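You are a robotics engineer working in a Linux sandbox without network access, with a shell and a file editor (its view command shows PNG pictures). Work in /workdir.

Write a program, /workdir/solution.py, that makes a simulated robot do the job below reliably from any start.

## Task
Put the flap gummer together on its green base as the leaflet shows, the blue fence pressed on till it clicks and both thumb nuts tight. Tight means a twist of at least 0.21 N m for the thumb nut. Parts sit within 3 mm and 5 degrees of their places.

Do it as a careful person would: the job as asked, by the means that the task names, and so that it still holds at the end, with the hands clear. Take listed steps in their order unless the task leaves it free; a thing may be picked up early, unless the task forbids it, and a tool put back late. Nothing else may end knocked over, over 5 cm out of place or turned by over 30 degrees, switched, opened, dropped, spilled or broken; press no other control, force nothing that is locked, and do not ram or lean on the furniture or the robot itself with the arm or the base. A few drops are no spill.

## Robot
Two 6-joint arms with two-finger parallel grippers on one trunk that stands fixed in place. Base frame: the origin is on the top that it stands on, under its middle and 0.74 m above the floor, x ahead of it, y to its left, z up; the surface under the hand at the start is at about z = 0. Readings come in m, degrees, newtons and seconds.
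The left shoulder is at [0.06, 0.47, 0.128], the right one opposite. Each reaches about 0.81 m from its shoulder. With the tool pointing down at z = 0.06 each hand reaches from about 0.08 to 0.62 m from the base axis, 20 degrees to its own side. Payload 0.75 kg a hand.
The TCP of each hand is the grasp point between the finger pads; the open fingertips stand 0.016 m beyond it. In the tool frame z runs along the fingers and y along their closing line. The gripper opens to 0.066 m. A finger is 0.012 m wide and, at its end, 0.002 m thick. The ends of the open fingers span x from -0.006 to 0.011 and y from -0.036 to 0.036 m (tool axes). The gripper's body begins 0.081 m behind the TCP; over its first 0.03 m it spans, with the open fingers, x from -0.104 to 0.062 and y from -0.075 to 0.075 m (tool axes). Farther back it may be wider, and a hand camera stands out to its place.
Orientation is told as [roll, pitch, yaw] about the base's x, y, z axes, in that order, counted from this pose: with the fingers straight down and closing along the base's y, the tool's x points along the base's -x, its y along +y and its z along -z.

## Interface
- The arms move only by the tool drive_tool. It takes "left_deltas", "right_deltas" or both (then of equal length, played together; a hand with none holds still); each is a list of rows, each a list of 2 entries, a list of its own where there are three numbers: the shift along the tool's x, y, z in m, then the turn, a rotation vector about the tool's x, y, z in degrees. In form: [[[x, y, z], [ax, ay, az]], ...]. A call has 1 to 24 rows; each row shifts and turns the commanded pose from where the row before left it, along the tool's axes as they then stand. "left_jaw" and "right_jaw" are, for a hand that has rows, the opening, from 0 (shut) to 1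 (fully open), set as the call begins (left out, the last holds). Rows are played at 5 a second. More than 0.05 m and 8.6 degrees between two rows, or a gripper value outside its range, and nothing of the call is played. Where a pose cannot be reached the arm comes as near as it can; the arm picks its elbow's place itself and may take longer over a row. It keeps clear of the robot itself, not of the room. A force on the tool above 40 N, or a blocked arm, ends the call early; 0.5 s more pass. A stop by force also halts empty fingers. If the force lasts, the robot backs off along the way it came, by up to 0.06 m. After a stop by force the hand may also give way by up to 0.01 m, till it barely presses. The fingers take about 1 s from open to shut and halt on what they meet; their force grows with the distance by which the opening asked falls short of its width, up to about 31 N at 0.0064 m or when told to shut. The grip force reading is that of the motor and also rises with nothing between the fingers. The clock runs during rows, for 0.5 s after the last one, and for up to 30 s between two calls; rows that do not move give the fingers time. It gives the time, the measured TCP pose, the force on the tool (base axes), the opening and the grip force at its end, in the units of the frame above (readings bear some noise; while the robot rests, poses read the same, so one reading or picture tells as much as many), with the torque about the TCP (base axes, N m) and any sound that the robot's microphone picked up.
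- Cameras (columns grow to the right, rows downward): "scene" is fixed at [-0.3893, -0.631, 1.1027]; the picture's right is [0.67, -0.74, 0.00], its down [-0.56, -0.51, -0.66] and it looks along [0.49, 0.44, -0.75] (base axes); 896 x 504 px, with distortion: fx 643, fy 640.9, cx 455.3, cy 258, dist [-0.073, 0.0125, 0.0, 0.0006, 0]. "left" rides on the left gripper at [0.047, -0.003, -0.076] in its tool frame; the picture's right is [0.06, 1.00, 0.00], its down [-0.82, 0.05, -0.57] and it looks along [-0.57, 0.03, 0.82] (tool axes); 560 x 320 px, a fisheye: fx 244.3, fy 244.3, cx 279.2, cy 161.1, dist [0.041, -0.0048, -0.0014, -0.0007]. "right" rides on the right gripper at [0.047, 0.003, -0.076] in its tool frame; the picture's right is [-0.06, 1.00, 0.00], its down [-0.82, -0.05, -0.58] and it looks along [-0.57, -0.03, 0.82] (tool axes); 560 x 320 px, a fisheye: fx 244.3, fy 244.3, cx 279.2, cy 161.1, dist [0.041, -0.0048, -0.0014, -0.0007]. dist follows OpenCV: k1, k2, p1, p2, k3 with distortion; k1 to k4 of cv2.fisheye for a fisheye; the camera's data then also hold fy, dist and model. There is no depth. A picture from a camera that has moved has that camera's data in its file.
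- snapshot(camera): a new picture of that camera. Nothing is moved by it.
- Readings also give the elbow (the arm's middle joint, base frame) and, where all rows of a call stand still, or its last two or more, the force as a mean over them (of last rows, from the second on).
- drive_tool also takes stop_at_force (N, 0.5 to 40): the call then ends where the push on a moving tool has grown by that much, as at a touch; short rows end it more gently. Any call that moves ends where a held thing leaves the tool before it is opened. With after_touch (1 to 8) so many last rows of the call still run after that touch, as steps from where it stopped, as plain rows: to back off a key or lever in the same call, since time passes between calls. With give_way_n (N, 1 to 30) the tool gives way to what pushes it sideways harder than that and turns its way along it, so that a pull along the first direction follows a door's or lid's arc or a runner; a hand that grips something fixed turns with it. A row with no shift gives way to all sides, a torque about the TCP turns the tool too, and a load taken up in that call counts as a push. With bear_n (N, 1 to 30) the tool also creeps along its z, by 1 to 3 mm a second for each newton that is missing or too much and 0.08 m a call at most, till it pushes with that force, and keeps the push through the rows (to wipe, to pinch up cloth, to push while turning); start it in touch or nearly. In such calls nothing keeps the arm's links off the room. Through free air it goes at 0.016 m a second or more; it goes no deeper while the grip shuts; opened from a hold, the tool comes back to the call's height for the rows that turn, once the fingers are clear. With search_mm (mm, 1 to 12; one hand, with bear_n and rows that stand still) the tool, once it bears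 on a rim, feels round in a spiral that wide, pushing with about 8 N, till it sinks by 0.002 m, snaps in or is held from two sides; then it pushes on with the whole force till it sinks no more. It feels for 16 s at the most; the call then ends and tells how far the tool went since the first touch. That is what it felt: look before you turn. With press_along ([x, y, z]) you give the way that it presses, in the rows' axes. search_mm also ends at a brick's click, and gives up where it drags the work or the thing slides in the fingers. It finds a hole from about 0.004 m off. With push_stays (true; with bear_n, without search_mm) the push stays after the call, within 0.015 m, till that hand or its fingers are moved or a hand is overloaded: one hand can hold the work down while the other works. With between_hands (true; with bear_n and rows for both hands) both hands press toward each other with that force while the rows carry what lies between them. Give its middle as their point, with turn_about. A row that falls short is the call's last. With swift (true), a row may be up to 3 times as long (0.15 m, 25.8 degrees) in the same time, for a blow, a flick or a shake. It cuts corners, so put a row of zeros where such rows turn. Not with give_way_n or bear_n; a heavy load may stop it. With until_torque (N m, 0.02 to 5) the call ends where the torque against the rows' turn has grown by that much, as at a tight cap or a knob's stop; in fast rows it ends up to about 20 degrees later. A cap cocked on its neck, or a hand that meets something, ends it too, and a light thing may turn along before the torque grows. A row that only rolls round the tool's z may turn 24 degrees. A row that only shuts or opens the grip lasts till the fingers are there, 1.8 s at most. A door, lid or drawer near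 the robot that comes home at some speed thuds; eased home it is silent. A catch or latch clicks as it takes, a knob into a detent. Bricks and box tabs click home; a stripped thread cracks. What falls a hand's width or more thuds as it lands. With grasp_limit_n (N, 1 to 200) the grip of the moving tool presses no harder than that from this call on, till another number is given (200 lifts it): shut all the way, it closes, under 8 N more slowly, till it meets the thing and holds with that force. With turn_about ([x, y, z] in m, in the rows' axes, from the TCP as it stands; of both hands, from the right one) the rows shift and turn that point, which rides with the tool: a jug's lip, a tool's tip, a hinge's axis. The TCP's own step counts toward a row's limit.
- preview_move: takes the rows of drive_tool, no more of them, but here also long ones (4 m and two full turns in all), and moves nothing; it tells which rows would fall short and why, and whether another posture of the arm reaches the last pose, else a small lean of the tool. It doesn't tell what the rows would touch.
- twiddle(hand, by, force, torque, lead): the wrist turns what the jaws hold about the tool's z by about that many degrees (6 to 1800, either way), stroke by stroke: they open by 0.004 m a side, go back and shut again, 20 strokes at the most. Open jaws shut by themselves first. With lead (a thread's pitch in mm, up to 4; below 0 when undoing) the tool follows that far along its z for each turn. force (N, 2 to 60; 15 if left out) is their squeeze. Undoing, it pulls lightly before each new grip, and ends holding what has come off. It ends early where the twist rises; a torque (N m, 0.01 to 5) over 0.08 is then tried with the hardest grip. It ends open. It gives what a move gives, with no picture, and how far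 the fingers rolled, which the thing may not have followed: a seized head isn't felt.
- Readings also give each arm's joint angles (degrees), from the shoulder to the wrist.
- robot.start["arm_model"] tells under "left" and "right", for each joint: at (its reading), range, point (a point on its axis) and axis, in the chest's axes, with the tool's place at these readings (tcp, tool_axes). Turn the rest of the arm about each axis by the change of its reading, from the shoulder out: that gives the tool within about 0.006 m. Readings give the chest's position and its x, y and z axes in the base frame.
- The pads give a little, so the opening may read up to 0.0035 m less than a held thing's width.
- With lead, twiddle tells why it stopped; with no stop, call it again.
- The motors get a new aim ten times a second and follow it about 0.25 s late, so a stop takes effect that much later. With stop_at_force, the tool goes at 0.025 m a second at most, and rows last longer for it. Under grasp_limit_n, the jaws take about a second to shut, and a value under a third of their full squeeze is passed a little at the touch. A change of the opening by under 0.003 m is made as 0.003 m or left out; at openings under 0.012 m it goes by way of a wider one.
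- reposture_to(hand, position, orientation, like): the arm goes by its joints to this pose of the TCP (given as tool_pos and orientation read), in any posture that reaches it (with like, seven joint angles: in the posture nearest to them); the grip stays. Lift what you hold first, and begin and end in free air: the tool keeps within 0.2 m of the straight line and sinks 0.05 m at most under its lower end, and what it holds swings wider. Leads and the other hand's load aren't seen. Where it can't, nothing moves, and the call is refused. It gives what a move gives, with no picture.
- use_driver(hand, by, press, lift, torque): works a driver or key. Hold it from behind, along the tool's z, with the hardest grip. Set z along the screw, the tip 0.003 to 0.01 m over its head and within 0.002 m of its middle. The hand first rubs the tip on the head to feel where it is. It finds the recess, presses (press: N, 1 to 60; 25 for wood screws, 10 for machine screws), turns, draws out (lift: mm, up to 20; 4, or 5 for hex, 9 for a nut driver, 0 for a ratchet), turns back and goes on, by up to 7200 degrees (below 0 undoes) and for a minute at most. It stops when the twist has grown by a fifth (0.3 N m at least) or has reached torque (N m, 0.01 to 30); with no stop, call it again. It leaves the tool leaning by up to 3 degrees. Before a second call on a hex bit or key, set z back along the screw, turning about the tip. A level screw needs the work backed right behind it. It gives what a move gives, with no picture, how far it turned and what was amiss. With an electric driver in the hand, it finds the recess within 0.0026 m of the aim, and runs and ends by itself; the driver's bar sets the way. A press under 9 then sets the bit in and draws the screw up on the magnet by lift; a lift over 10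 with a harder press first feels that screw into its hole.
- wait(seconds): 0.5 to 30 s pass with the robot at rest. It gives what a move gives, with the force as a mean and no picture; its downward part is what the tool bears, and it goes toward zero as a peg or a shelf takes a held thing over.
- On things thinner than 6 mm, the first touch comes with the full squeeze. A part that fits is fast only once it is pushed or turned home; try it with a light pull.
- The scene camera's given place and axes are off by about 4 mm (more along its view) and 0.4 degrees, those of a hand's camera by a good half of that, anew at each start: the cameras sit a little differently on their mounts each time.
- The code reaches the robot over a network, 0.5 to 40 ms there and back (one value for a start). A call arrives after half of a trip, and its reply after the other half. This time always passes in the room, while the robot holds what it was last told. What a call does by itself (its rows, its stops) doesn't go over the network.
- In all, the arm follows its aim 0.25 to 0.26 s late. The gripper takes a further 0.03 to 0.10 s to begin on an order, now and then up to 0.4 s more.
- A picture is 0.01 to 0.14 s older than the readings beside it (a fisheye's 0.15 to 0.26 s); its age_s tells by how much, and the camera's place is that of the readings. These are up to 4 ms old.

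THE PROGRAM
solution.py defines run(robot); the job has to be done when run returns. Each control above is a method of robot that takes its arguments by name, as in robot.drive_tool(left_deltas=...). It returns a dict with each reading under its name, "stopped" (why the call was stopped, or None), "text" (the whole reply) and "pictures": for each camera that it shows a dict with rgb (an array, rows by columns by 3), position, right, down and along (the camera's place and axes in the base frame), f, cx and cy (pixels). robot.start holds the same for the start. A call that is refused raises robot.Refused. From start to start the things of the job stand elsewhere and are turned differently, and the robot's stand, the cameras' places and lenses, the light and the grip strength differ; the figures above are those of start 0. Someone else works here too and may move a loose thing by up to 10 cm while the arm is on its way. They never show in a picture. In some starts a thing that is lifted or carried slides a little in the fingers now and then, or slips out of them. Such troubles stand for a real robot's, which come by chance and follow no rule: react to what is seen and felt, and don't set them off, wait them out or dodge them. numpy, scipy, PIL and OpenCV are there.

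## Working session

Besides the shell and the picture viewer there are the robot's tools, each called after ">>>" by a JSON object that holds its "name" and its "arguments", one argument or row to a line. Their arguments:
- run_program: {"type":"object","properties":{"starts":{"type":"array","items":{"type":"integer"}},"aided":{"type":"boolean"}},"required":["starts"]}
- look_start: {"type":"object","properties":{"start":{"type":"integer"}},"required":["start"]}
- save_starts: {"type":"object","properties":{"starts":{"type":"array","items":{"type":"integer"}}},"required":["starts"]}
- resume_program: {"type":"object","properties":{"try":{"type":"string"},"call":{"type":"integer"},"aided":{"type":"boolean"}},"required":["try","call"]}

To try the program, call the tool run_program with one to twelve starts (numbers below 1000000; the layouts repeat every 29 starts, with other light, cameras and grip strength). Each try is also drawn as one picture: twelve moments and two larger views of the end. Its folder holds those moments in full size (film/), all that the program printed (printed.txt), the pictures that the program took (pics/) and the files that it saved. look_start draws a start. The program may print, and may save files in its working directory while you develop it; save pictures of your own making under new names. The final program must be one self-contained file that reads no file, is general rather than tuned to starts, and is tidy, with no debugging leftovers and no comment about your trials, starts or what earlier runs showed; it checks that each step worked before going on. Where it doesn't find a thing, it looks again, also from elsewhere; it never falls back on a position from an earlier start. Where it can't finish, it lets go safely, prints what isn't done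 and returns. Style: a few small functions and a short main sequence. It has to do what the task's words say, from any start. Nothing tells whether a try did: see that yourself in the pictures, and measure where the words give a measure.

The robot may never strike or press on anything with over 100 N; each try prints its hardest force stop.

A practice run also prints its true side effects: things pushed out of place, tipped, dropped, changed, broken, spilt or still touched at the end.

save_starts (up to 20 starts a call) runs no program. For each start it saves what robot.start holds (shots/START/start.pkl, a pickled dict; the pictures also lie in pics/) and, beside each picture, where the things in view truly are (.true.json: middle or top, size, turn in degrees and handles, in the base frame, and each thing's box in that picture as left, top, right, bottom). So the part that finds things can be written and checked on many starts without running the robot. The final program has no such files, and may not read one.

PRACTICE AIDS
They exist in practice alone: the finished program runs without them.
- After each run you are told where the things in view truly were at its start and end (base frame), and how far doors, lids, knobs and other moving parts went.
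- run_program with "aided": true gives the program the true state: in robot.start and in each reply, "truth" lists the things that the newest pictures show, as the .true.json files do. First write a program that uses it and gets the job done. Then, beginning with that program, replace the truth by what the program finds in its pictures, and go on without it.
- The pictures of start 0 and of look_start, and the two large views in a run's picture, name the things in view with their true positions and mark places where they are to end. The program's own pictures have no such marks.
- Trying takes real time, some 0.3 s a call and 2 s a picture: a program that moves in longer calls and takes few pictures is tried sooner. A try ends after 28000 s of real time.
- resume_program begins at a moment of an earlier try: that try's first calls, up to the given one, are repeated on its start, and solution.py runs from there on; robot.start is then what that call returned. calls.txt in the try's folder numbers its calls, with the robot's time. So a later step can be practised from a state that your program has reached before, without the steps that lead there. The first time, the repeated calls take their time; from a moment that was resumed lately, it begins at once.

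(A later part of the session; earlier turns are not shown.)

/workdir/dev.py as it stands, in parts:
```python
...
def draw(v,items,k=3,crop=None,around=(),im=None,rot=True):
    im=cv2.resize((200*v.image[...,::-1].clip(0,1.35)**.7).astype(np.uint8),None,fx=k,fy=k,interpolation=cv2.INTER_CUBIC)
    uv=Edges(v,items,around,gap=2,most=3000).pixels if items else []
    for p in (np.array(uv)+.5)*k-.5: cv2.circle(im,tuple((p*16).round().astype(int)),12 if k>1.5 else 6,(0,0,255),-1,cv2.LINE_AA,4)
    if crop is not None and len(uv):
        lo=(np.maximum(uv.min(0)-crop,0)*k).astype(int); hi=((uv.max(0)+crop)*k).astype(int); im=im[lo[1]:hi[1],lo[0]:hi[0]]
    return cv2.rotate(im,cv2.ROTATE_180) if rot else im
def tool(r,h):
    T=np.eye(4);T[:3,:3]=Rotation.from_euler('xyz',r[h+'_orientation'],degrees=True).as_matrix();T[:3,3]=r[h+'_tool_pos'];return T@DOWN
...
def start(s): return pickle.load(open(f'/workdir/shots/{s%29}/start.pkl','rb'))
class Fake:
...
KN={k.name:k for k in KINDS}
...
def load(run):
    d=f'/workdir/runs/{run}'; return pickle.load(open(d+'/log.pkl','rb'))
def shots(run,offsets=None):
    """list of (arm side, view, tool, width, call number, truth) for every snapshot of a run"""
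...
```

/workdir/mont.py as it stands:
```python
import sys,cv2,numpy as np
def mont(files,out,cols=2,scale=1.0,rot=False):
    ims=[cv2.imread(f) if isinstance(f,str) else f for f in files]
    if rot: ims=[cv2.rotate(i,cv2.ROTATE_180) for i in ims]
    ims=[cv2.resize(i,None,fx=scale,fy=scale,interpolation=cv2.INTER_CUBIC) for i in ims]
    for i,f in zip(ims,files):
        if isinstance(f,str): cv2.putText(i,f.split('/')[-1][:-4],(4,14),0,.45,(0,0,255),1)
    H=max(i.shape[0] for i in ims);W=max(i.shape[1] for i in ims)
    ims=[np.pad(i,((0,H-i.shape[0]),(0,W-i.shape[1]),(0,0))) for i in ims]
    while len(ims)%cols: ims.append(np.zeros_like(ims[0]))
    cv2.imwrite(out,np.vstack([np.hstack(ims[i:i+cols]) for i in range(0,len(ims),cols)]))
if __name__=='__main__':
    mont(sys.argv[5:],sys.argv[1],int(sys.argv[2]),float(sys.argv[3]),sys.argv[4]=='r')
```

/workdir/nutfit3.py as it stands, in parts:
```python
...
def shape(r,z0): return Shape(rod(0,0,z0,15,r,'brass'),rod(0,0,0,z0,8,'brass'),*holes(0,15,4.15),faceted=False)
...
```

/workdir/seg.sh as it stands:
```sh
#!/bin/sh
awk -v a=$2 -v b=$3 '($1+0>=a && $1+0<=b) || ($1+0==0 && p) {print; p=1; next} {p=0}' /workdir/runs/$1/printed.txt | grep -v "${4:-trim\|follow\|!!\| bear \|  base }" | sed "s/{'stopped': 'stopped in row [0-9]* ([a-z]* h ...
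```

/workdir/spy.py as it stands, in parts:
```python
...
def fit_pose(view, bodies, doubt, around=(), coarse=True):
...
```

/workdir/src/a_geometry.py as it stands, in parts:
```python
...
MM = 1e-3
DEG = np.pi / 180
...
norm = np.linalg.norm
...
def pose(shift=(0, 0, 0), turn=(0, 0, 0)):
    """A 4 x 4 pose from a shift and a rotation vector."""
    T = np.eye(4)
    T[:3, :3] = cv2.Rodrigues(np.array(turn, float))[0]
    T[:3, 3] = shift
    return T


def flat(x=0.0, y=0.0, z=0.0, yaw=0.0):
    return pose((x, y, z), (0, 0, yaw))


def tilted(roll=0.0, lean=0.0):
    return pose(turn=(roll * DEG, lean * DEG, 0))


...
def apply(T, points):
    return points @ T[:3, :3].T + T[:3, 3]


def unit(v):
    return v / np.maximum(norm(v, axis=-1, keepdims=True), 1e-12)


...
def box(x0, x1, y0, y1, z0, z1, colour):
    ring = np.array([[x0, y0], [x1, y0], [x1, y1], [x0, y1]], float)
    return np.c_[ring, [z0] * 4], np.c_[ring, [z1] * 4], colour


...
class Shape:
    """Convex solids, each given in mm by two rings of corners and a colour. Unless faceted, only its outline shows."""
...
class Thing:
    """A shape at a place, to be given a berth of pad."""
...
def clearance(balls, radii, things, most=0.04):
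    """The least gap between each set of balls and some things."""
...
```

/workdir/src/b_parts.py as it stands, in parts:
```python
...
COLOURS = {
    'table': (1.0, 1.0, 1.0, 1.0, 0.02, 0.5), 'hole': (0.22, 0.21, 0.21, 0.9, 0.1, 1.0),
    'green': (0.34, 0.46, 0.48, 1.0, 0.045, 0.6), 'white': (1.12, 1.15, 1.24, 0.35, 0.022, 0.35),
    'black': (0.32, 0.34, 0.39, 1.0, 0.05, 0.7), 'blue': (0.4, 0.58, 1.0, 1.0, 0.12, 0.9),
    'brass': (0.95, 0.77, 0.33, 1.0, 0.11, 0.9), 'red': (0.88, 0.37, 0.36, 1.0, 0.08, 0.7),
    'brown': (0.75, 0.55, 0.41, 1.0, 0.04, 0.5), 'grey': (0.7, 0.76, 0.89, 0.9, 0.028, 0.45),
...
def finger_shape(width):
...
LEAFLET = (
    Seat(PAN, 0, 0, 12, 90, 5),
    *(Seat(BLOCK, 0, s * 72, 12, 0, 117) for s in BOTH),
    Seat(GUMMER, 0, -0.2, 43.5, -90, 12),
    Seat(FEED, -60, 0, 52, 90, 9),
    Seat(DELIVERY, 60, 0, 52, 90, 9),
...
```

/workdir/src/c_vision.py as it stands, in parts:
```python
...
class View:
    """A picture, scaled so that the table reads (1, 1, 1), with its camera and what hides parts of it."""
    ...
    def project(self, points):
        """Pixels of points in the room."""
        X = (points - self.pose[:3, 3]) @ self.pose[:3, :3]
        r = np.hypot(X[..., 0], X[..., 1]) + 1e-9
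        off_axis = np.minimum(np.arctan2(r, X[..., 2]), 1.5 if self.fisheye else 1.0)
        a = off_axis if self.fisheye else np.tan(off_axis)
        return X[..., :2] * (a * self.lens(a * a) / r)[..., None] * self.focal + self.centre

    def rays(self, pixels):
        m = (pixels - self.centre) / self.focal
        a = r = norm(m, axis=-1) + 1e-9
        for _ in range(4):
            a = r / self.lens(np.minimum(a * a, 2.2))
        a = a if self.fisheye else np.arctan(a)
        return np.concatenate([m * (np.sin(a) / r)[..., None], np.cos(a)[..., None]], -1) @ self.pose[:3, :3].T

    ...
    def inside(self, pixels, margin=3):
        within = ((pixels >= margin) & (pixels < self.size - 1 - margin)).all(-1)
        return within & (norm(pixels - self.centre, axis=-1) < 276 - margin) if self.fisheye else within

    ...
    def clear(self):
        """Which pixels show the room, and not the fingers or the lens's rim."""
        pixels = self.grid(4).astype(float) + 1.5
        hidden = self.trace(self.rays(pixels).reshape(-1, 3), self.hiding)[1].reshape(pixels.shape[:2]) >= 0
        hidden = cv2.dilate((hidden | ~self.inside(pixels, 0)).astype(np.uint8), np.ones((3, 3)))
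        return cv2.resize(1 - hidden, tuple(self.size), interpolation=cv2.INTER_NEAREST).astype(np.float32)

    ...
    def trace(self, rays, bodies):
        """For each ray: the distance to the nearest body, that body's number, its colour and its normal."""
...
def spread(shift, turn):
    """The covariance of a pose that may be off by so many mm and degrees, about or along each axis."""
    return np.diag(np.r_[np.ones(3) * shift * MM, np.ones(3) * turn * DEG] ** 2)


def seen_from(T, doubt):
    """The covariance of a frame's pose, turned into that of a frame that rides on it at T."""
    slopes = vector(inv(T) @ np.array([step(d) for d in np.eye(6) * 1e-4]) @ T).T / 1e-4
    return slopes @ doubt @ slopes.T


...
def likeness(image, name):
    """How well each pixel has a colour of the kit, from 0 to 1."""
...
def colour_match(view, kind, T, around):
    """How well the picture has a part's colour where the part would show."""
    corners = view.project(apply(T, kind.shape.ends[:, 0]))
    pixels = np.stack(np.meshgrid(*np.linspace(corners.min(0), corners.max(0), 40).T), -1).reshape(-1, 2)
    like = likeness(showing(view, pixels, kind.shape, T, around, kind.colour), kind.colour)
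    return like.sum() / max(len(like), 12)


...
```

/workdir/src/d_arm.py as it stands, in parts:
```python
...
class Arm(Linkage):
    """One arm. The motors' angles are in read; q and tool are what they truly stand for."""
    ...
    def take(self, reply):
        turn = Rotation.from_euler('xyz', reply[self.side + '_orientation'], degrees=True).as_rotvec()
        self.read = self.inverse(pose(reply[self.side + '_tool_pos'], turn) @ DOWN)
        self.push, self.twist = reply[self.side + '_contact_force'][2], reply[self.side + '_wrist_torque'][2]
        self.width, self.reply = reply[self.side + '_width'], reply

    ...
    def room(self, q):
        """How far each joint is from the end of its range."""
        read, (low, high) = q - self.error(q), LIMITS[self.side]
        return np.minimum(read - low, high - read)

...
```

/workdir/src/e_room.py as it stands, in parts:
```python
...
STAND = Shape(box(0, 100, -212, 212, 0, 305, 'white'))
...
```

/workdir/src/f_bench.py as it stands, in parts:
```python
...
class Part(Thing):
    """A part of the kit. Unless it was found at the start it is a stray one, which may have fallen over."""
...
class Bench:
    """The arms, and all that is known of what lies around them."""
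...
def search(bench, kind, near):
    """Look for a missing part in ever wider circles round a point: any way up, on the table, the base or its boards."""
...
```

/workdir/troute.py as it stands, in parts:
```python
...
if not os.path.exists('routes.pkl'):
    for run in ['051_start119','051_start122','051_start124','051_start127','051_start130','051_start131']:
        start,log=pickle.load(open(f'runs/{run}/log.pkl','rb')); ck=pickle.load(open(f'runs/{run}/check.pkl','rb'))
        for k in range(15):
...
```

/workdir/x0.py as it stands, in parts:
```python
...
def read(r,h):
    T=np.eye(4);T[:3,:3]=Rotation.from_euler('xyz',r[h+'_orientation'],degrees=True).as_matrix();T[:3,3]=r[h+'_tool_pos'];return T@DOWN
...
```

```bash
cd /workdir && grep -n "def hazard" -A4 src/f_bench.py | head -8; ./seg.sh 052_start143 556 605 | head -30; ./seg.sh 052_start132 134 300 | grep -v "held\|over\|dipped\|lowered\|opened\|grasp\|width" | head -30
```

```text
70:    def hazard(self, arm, postures):
71-        """How bad it would be to lose a part in these postures: it is best carried low, and not over the work."""
72-        tools = arm.forward(postures)[..., :3, 3]
73-        return 15 * np.maximum(tools[..., 2] - 0.09, 0) + np.clip(8 - 50 * norm((tools - self.base[:3, 3])[..., :2], axis=-1), 0, 3)
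74-
 558 MOVE bearing block* left score -22.1 relay grip [-9.4 0.0 37.2 | -73.2 -0.0 164.4] from [516.4 176.6 0.1 | 0.0 0.0 -1.0] to [254.6 552.8 0.0 | 0.0 0.0 155.8]
 563    attitudes [0.0, 0.0, 0.9]
 570    grasp miss [0.8 -0.1 -0.8 | -0.2 -0.5 -0.0]
 571    width 16.9 [0.8 0.0 -0.9 | -0.0 -0.5 0.0]
 573    held 0.97 159 [1.0 0.2 -1.0 | 0.0 -0.7 0.1]
 576    held 0.97 160 [1.1 0.0 -1.3 | -0.1 -1.0 -0.0]
 578    lowered -1 [-0.9 -0.5 -1.8 | -0.3 0.3 -0.1] F [1.4, 0.1, 1.9] 
 579    lowered -4 [-0.6 -0.5 -2.0 | -0.2 0.2 -0.1] F [-0.7, 0.3, 8.1] 
 581    opened [-0.2 0.1 -0.1 | -0.1 0.0 -0.0] 0.1
 587    seems 2 0.67 [257.6 552.6 0.1 | 0.0 0.0 159.1]
 590 MOVE bearing block* left score -3.3 relay grip [4.3 0.0 42.3 | 63.0 0.0 168.6] from [257.6 552.6 0.1 | 0.0 0.0 159.1] to [616.8 399.9 17.6 | -28.7 -71.1 -37.4]
no clear way for the left arm
 593 MOVE bearing block* left score -3.3 relay grip [4.3 0.0 42.3 | 63.0 0.0 168.6] from [257.6 552.6 0.1 | 0.0 0.0 159.1] to [371.2 420.1 17.6 | -100.2 -16.3 -130.6]
no clear way for the left arm
 596 MOVE bearing block* left score -3.3 relay grip [4.3 0.0 42.3 | 63.0 0.0 168.6] from [257.6 552.6 0.1 | 0.0 0.0 159.1] to [454.4 266.2 17.6 | -0.8 -75.0 -1.1]
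no clear way for the left arm
 599 MOVE bearing block* left score -3.3 relay grip [4.3 0.0 42.3 | 63.0 0.0 168.6] from [257.6 552.6 0.1 | 0.0 0.0 159.1] to [226.1 532.1 17.6 | 93.5 -25.6 121.9]
no clear way for the left arm
 602 MOVE bearing block* left score -3.3 relay grip [4.3 0.0 42.3 | 63.0 0.0 168.6] from [257.6 552.6 0.1 | 0.0 0.0 159.1] to [393.8 558.9 17.6 | 62.1 -55.5 80.9]
no clear way for the left arm
giving up on the bearing block; not done: fill bearing block, fill bearing block, fill rubber roller, fill bearing cap, fill bearing cap, fill tie bar, fill thumb nut, fi
                                                                                                                                                                          
 134 DROPPED bearing block [337.8 -3.6 130.0 | -113.4 -120.9 -18.6]
dropped for practice
 143    seems 1 0.43 [251.4 4.6 12.2 | 0.0 0.0 153.3]
no hand can take the bearing block
 151    seems 0 0.78 [63.5 -91.1 0.4 | 0.0 0.0 121.1]
no hand can take the bearing block
 159    seems 0 0.59 [174.5 -197.9 0.0 | 0.0 0.0 102.8]
no hand can take the bearing block
 167    seems 0 0.80 [114.2 -2.8 0.0 | 0.0 0.0 126.6]
no hand can take the bearing block
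 194    seems 1 0.40 [576.6 -91.3 0.2 | 0.0 0.0 176.0]
 197    seems 2 0.30 [485.8 -90.4 0.1 | 0.0 0.0 -2.0]
 206    seems 0 0.56 [504.0 -43.0 0.3 | 0.0 0.0 89.0]
 210    seems 1 0.54 [514.1 -28.2 0.0 | 0.0 0.0 91.4]
 216    seems 1 0.50 [242.6 0.9 0.6 | 0.0 0.0 154.0]
 220 MOVE bearing block right score -9.6 relay grip [14.1 0.0 41.7 | 9.4 0.0 179.8] from [174.5 -197.9 0.0 | 0.0 0.0 102.8] to [395.9 24.8 0.0 | -0.0 -0.0 -110.5]
 223    attitudes [0.79, 0.0, 0.0]
 243 MOVE bearing block left score -1.7 seat grip [5.8 0.0 41.0 | -20.4 -0.0 178.8] from [395.6 26.4 -1.0 | -0.0 -0.0 -110.4] to [264.3 71.9 12.0 | 0.0 0.0 -0.2]
 248    attitudes [0.82, 0.0, 0.0]
 284   check base 0.89 part 0.85 0.73 83 [-0.4 -0.7 -0.6 | 0.4 0.2 -0.3]
 284 MOVE bearing block right score -4.3 seat grip [17.9 0.0 42.9 | 42.0 0.0 175.0] from [114.2 -2.8 0.0 | 0.0 0.0 126.6] to [263.5 -72.1 12.0 | 0.0 0.0 -0.2]
 289    attitudes [0.83, 0.0, 0.0]
```

```bash
cd /workdir && python - <<'E'
from dev import *
import re
ims=[]
for run,n0,n1,name,at in [('051_start130',398,424,'bearing block',(.34,-.02,.066)),('052_start132',136,160,'bearing block',(.252,-.004,.038)),('052_start137',129,160,'bearing block',(.241,.169,.016)),('052_start137',1000,1030,'bearing block',(.343,.025,.069)),('052_start143',457,490,'bearing block',(.276,.075,.077)),('043_start92',596,630,'tie bar',(.497,.22,.013))]:
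    ck=pickle.load(open(f'runs/{run}/check.pkl','rb')); st=ck[0]
    vs=[v for v in shots(run,[a['offsets'] for a in st['arms']]) if n0<=v.n<=n1][:4]
    for v in vs+vs[:4-len(vs)]:
        c=v.project(np.array(at)); im=cv2.getRectSubPix((200*v.image[...,::-1].clip(0,1.35)**.7).astype(np.uint8),(130,130),tuple(map(float,c)))
        im=cv2.resize(im,(260,260),interpolation=cv2.INTER_CUBIC); cv2.putText(im,f'{run[-3:]} {v.n}',(8,20),0,.6,(0,255,255),2); ims.append(im)
mont(ims,'v/a.png',8)
E
```

```text
(no output)
```

View /workdir/v/a.png

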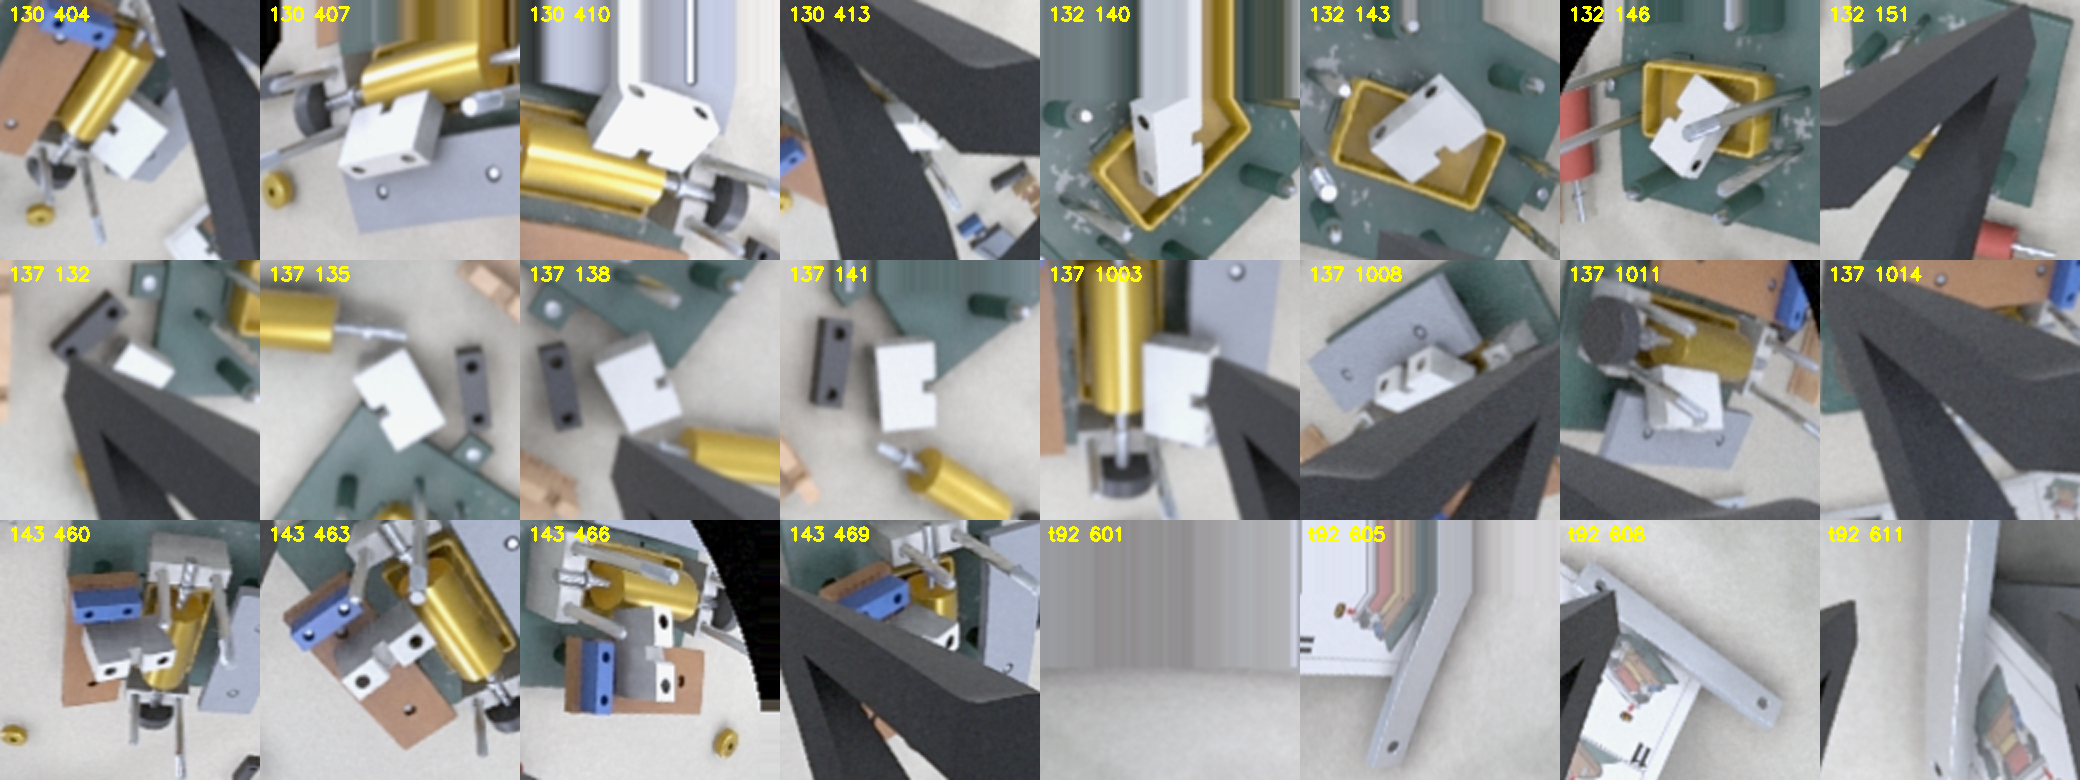

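```bash
cd /workdir && cat > mkcases.py <<'E'
"""collects the views after each drop"""
import sys,glob,re,pickle,os
from dev import *
cases=pickle.load(open('cases.pkl','rb')) if os.path.exists('cases.pkl') else {}
for d in [d for p in sys.argv[1:] for d in sorted(glob.glob(f'runs/{p}*/printed.txt'))]:
    run=d.split('/')[1]; L=open(d).read().split('\n')
    ev=[i for i,l in enumerate(L) if 'DROPPED' in l or ('!!' in l and 'left the tool' in l)]
    if not ev: continue
    st,log=load(run); ck=pickle.load(open(f'runs/{run}/check.pkl','rb'))
    for i in ev:
        n=int(L[i].split()[0]); mv=[x for x in L[:i] if 'MOVE' in x][-1]; w=int([x for x in L[:i] if ' width ' in x][-1].split()[0])
        m=re.search(r'MOVE (.*?)\*? (left|right)',mv); name,side=m[1],m[2]
        k=max(k for k in ck if ck[k]['call']<=n); c=ck[k]
        end=next((int(x.split()[0]) for x in L[i+1:] if 'MOVE' in x),len(log))
        rb=Fake(st); arms={h:Arm(rb,h) for h in('left','right')}; pics=[]
        for a,s in zip(arms.values(),c['arms']): a.offsets=s['offsets']
        for j in range(n-1,min(end,n+40)):
            nm,kw,r=log[j]
            if nm=='snapshot':
                a=arms[kw['camera']]; p=r['pictures'][a.side]; pics.append((p,a.tool@a.mount,a.width,a.tool))
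            elif isinstance(r,dict) and 'left_width' in r:
                for a in arms.values(): a.take(r)
        before=[t['centre'] for t in log[w-1][2]['truth'] if t['name']==name]; after=[]
        for j in range(n+2,min(n+14,len(log))):
            after=[t for t in log[j][2]['truth'] if t['name']==name and min(np.linalg.norm(np.array(t['centre'])-b) for b in before)>0.002]
            if after: break
        if not after: continue
        loose=[p for p in c['parts'] if p[0]==name and p[2] is None]
        src=np.array(log[w-1][2][side+'_tool_pos']); gone=min(loose,key=lambda p:norm(p[1][:2,3]-src[:2])) if loose else None
        cases[run,n]=dict(name=name,near=np.array(log[n-1][2][side+'_tool_pos'])*[1,1,0],truth=after[0],pics=pics[:6],base=c['base'],sheets=c['sheets'],parts=[p for p in c['parts'] if p is not gone])
        print(run,n,name,len(pics),after[0]['tilt'],flush=True)
pickle.dump(cases,open('cases.pkl','wb'))
E
python mkcases.py 052 051_start130 043_start92 038_start77 037_start69 2>&1 | tr '\n' ';' | cut -c1-3500
```

```text
052_start132 134 bearing block 9 99;052_start132 420 gumming roller 2 41;052_start133 111 paste pan 1 0;052_start133 288 feed board 3 175;052_start133 511 bearing block 6 14;052_start133 739 bearing cap 2 180;052_start134 320 paper fence 2 90;052_start135 136 paste pan 2 0;052_start135 227 bearing block 5 90;052_start135 261 bearing block 2 90;052_start135 355 feed board 8 0;052_start135 537 bearing block 2 90;052_start135 782 bearing cap 2 0;052_start135 931 thumb nut 2 0;052_start136 147 paste pan 11 0;052_start136 542 gumming roller 10 97;052_start137 127 bearing block 12 76;052_start137 316 bearing block 2 180;052_start137 568 gumming roller 2 171;052_start137 666 delivery board 2 5;052_start137 778 bearing block 5 0;052_start137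 998 bearing block 10 56;052_start138 201 bearing block 2 0;052_start138 466 bearing block 2 90;052_start138 721 thumb nut 2 0;052_start138 782 thumb nut 11 89;052_start139 136 bearing block 5 90;052_start139 237 bearing block 2 180;052_start139 322 gumming roller 3 36;052_start140 352 paper fence 2 180;052_start141 177 bearing block 2 90;052_start141 339 delivery board 2 0;052_start141 399 paper fence 2 0;052_start141 518 bearing block 3 90;052_start141 703 bearing cap 2 0;052_start141 765 tie bar 2 0;052_start141 817 thumb nut 2 0;052_start141 872 thumb nut 2 0;052_start142 103 paper fence 2 0;052_start142 161 bearing block 2 90;052_start142 379 paper fence 2 0;052_start142 506 bearing block 2 90;052_start142 749 thumb nut 2 180;052_start143 133 bearing block 10 90;052_start143 342 paper fence 2 0;052_start143 455 bearing block 12 21;051_start130 396 bearing block 7 131;043_start92 594 tie bar 3 120;038_start77 259 feed board 1 4;038_start77 416 bearing block 1 13;037_start69 132 paste pan 1 7;037_start69 430 bearing block 1 0;037_start69 519 rubber roller 1 75;
```

```bash
cd /workdir && cat > ask.py <<'E'
def evidence(bench, views, kind, points):
    """How much each of some points has a kind's colour in all views, where nothing that is known accounts for it."""
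    total, count = np.zeros((2, *points.shape[:-1]))
    for view in views:
        bodies = [*((leaflet.shape, leaflet.pose) for leaflet in bench.room.leaflets), *bench.bodies(points.mean((0, 1, 2)))]
        grid = view.grid(2)
        depth, which, colour, _ = view.trace(view.rays(grid).reshape(-1, 3), bodies)
        expected = (which >= 0) & ((which < len(bench.room.leaflets)) | (norm(unit(colour[:, :3]) - unit(np.array(COLOURS[kind.colour][:3])), axis=1) < 1e-3))
        image = cv2.GaussianBlur(view.image, (0, 0), 1)[::2, ::2]
        like = np.maximum(likeness(image, kind.colour), likeness(image / 0.7, kind.colour)) - 0.5 * likeness(image, 'table') - 0.3
        pixels = view.project(points)
        u, v = np.moveaxis((pixels.clip(0, view.size - 2) / 2).round().astype(int), -1, 0)
        i = v * grid.shape[1] + u
        seen = view.inside(pixels) * view.clear[2 * v, 2 * u] * (norm(points - view.pose[:3, 3], axis=-1) < depth[i]) * ~expected[i]
        total, count = total + seen * like[v, u], count + seen
    return total / (count + 1)


def find_askew(bench, views, kind, near):
    cell = 5 * MM
    points = near + cell * np.moveaxis(np.mgrid[-40:41, -40:41, 0:28], 0, -1)
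    V = evidence(bench, views, kind, points)
    size = kind.shape.high - kind.shape.low
    middle = (kind.shape.high + kind.shape.low) / 2
    soft = gaussian_filter(V, 1.5)
    if soft.max() < 0.1: return None, soft.max()
    odds = np.maximum(soft - 0.6 * soft.max(), 0).ravel()
    at = bench.random.choice(points.reshape(-1, 3), 6000, p=odds / odds.sum())
    turns = Rotation.random(6000, rng=bench.random)
    body = bench.random.uniform(-0.5, 0.5, (120, 3)) * size
    best = None
    for it in range(3):
        R = turns.as_matrix()
        dots = at[:, None] + body @ R.swapaxes(1, 2)
        score = map_coordinates(V, np.moveaxis((dots - points[0, 0, 0]) / cell, -1, 0), order=1, cval=-0.3).mean(1)
        top = np.argsort(-score)[:300]
        if it < 2:
            k = np.repeat(top, 20); at = at[k] + bench.random.normal(0, 3 * MM, (6000, 3)); turns = Rotation.from_rotvec(bench.random.normal(0, 0.1, (6000, 3))) * turns[k]
    starts = []
    for k in np.argsort(-score):
        if all(abs(R[k].T @ T[:3, :3]).diagonal().min() < np.cos(18 * DEG) or norm(apply(T, middle) - at[k]) > 0.012 for T in starts):
            starts.append(pose(at[k], turns[k].as_rotvec()) @ pose(-middle))
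            if len(starts) == NS: break
    around = bench.bodies(at[top[0]])
    views = sorted(views, key=lambda view: -(view.clear[tuple(view.project(at[top[0]] + body).clip(0, view.size - 1).astype(int).T[::-1])].mean() * view.inside(view.project(at[top[0]] + body)).mean() / norm(view.pose[:3, 3] - at[top[0]])))[:3]
    def settle(T, shift, turn):
        fits = []
        for view in views:
            fits.append(fit_pose(view, [(kind.shape, T)], seen_from(pose(-middle), spread(shift, turn)), around))
            if fits[-1].share > 0.5: T = fits[-1].pose
        return np.mean([fit.share * min(fit.count / 50, 1) * colour_match(view, kind, fit.pose, around) ** 0.25 for fit, view in zip(fits, views)]), T
    found = sorted((settle(T, 4, 8) for T in starts), key=lambda f: -f[0])[:3]
    found = [settle(T @ pose(middle) @ tilted(roll) @ pose(-middle), 2, 2) for _, T in found for roll in (0, 180)]
    q, T = max(found, key=lambda f: f[0])
    return T, (soft.max(), score.max(), q, views, around)
E
cat > task.py <<'E'
import dev
from dev import *
from scipy.ndimage import gaussian_filter, map_coordinates
NS=int(__import__('os').environ.get('NS',20))
exec(open('ask.py').read())
cases=pickle.load(open('cases.pkl','rb'))
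B=Bench(Fake(start(0)))
def setup(c):
    B.base=c['base']; B.parts=[]; B.room.leaflets=[Thing(STAND,T) for T in c['sheets']]
    for name,T,seat in c['parts']: B.parts.append(Part(KN[name],T)); B.parts[-1].seat=None if seat is None else LEAFLET[seat]
    return [View(p,cam,[(finger_shape(w),tool)]) for p,cam,w,tool in c['pics']]
HARD=[('052_start132',134),('052_start133',511),('052_start137',127),('052_start137',998),('052_start143',455),('051_start130',396),('043_start92',594),('052_start136',147)]
if __name__=='__main__':
    ims=[]
    for key in (HARD if len(sys.argv)<2 else [k for k in cases if k not in HARD and len(cases[k]['pics'])>1 and 'roller' not in cases[k]['name']]):
        c=cases[key]; views=setup(c)[:int(__import__('os').environ.get('NV',3))]; kind=KN[c['name']]; t=time.time()
        T,info=find_askew(B,views,kind,c['near']); t=time.time()-t
        if T is None: print(key,'none',info); continue
        m=apply(T,(kind.shape.high+kind.shape.low)/2)
        print(key,c['name'],len(views),np.round(info[:3],2),'err',((m-c['truth']['centre'])*1e3).round(),'tilt %.0f/%d'%(np.arccos(T[2,2])/DEG,c['truth']['tilt']),'%.0fs'%t,flush=True)
        for v in (info[3]*3)[:3]:
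            im=draw(v,[(kind.shape,T)],2,around=info[4],rot=False); p=v.project(m)*2
            ims.append(cv2.getRectSubPix(im,(240,240),tuple(map(float,p))))
    mont(ims[:48],'v/a.png',6 if len(ims)<30 else 9)
E
python task.py
```

```text
('052_start132', 134) bearing block 3 [0.31 0.31 0.85] err [ 2. -3.  1.] tilt 98/99 7s
('052_start133', 511) bearing block 3 [0.28 0.32 0.84] err [-55. -77.  -3.] tilt 179/14 6s
('052_start137', 127) bearing block 3 [0.36 0.36 0.33] err [14.  3. 13.] tilt 100/76 6s
('052_start137', 998) bearing block 3 [0.36 0.36 0.78] err [4. 1. 2.] tilt 56/56 7s
('052_start143', 455) bearing block 3 [0.2  0.24 0.48] err [ 3. -6. 11.] tilt 48/21 7s
('051_start130', 396) bearing block 3 [0.29 0.3  0.19] err [143. -99.  25.] tilt 147/131 2s
('043_start92', 594) tie bar 3 [0.44 0.43 0.33] err [117. 116.  96.] tilt 47/120 4s
('052_start136', 147) paste pan 3 [0.46 0.43 0.54] err [ 5. -2. -4.] tilt 22/0 3s
```

View /workdir/v/a.png

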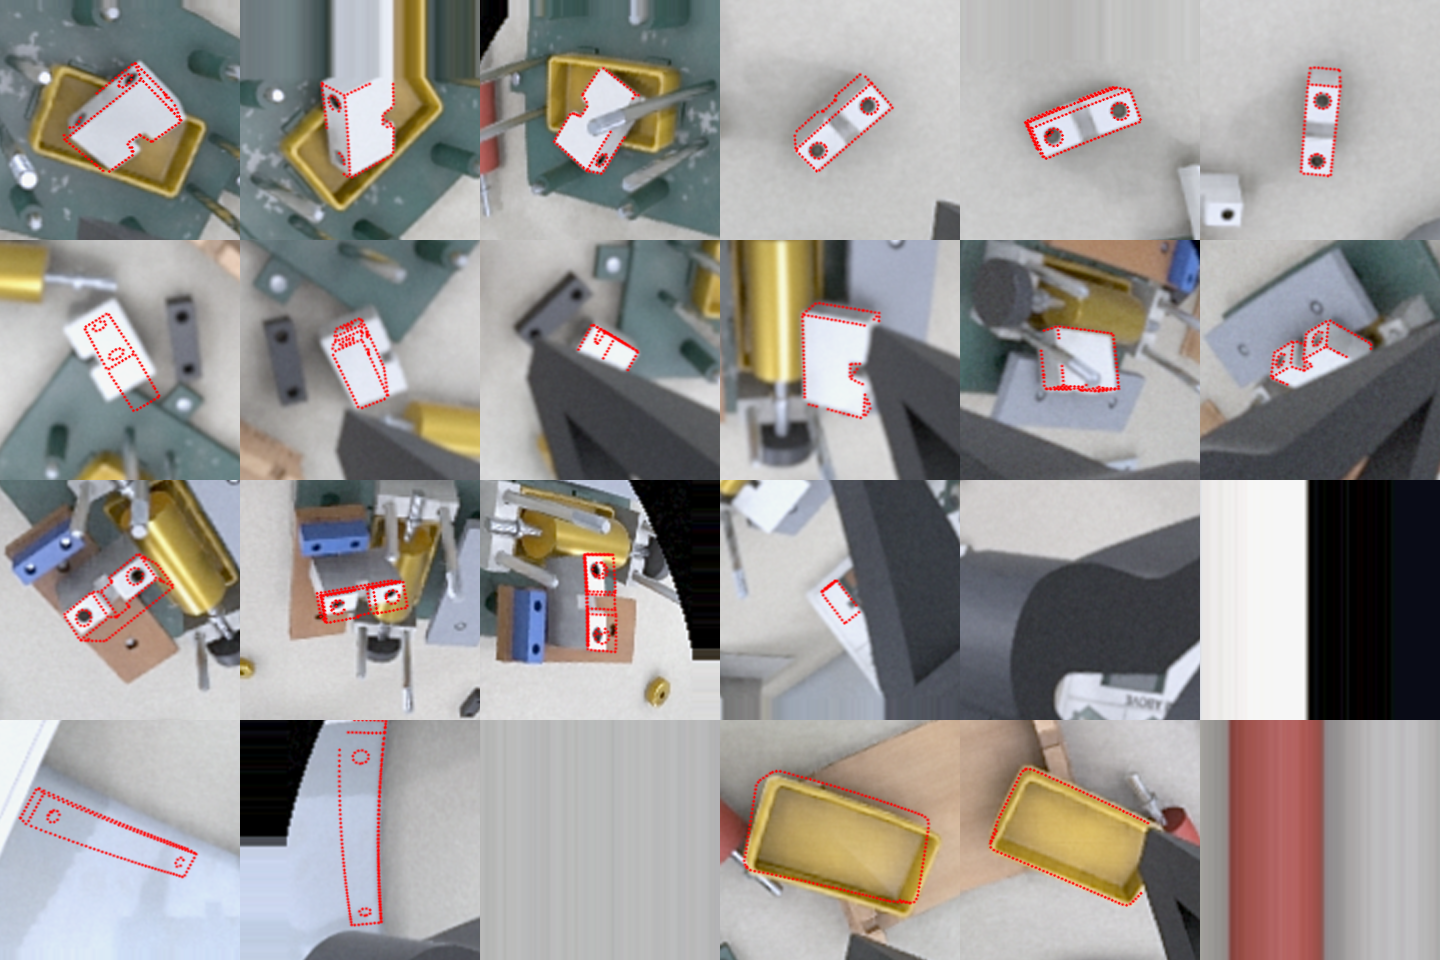

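```bash
cd /workdir && cat > ask.py <<'E'
def showing_unknown(bench, view, kind, points):
    """Which of some points a view shows, and how much they have a kind's colour there, unless something known accounts for it."""
    fixed = [(thing.shape, thing.pose) for thing in bench.room.things]
    depth, which, colour, _ = view.trace(view.rays(view.grid(2)).reshape(-1, 3), fixed + bench.bodies(points.mean(0)))
    depth[(which >= 0) & ((which < len(fixed)) | tinted(colour, kind.colour))] = 0
    image, pixels = cv2.GaussianBlur(view.image, (0, 0), 1), view.project(points)
    like = np.maximum(likeness(image, kind.colour), likeness(image / 0.7, kind.colour)) - 0.5 * likeness(image, 'table') - 0.3
    u, v = pixels.clip(0, view.size - 1).astype(int).T
    seen = view.inside(pixels) * view.clear[v, u] * (norm(points - view.pose[:3, 3], axis=1) < depth.reshape(view.size[1] // 2, -1)[v // 2, u // 2])
    return seen, seen * like[v, u]

def tinted(colour, name):
    return norm(unit(colour[:, :3]) - unit(np.array(COLOURS[name][:3])), axis=1) < 1e-3

def find_askew(bench, views, kind, near):
    cell = 5 * MM
    points = near + cell * np.mgrid[-36:37, -36:37, 0:28].reshape(3, -1).T
    seen, like = np.array([showing_unknown(bench, view, kind, points) for view in views]).swapaxes(0, 1)
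    V = (like.sum(0) / (seen.sum(0) + 2) * (clearance(points[:, None], 0, bench.room.things) > 0)).reshape(73, 73, 28)
    size = kind.shape.high - kind.shape.low
    middle = (kind.shape.high + kind.shape.low) / 2
    soft = gaussian_filter(V, 1.5).ravel() * np.exp(-(norm((points - near)[:, :2], axis=1) / 0.25) ** 2)
    peak = points[soft.argmax()]
    close = norm(points - peak, axis=1) < 0.6 * size.max()
    odds = np.maximum(soft - 0.5 * soft.max(), 0) * close
    if soft.max() < 0.05: return None, soft.max()
    body = bench.random.uniform(-0.5, 0.5, (120, 3)) * size
    starts = []
    for turn in Rotation.random(NS * 3, rng=bench.random):
        at = bench.random.choice(points, 100, p=odds / odds.sum())
        score = map_coordinates(V, ((at[:, None] + turn.apply(body) - points[0]) / cell).T, order=1, cval=-0.3).mean(0)
        starts.append((score.max(), pose(at[score.argmax()], turn.as_rotvec()) @ pose(-middle)))
    starts = sorted(starts, key=lambda s: -s[0])[:NS]
    around = bench.bodies(peak)
    shown = like.clip(0) @ odds / [norm(view.pose[:3, 3] - peak) for view in views]
    views = [views[k] for k in np.argsort(-shown)[:3] if shown[k] > 0.3 * shown.max()]
    def settle(T, views, shift, turn):
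        fits = []
        for view in views:
            fits.append(fit_pose(view, [(kind.shape, T)], seen_from(pose(-middle), spread(shift, turn)), around))
            if fits[-1].share > 0.5: T = fits[-1].pose
        return np.mean([fit.share * min(fit.count / 50, 1) * colour_match(view, kind, fit.pose, around) ** 0.15 for fit, view in zip(fits, views)]), T
    found = sorted((settle(T, views[:2], 5, 10) for _, T in starts), key=lambda f: -f[0])[:6]
    found = [settle(T @ pose(middle) @ tilted(roll) @ pose(-middle), views[::-1], 3, 4) for _, T in found for roll in (0, 180)]
    q, T = max(found, key=lambda f: f[0])
    return T, (soft.max(), starts[0][0], q, views, around)
E
python - <<'E'
import re
s=open('/workdir/task.py').read()
s=s.replace("B.room.leaflets=[Thing(STAND,T) for T in c['sheets']]","B.room.leaflets=[Thing(STAND,T) for T in c['sheets']]; B.room.things=[*B.room.robot,Thing(Shape(box(0, 1000, -3000, 1000, -1000, 2000, 'table'), box(-3000, 1000, 0, 1000, -1000, 2000, 'table')),flat(*c['corner'])),*B.room.leaflets]")
s=s.replace("B=Bench(","for (run,n),c in cases.items(): c['corner']=list(pickle.load(open(f'runs/{run}/check.pkl','rb')).values())[0]['corner']\nB=Bench(").replace("('052_start133',511),","")
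open('/workdir/task.py','w').write(s)
E
NS=80 NV=6 python task.py
```

```text
('052_start132', 134) bearing block 6 [0.24 0.25 0.87] err [-1. -0.  1.] tilt 98/99 17s
('052_start137', 127) bearing block 6 [0.32 0.32 0.78] err [8. 1. 3.] tilt 77/76 17s
('052_start137', 998) bearing block 6 [0.32 0.32 0.87] err [ 4.  1. -1.] tilt 56/56 16s
('052_start143', 455) bearing block 6 [0.17 0.16 0.78] err [-4.  4.  0.] tilt 21/21 19s
('051_start130', 396) bearing block 6 [0.26 0.26 0.92] err [2. 1. 3.] tilt 131/131 17s
('043_start92', 594) tie bar 3 [0.13 0.15 0.29] err [-159. -103.   56.] tilt 108/120 13s
('052_start136', 147) paste pan 6 [0.38 0.45 0.84] err [ 9. -6. -2.] tilt 10/0 14s
```

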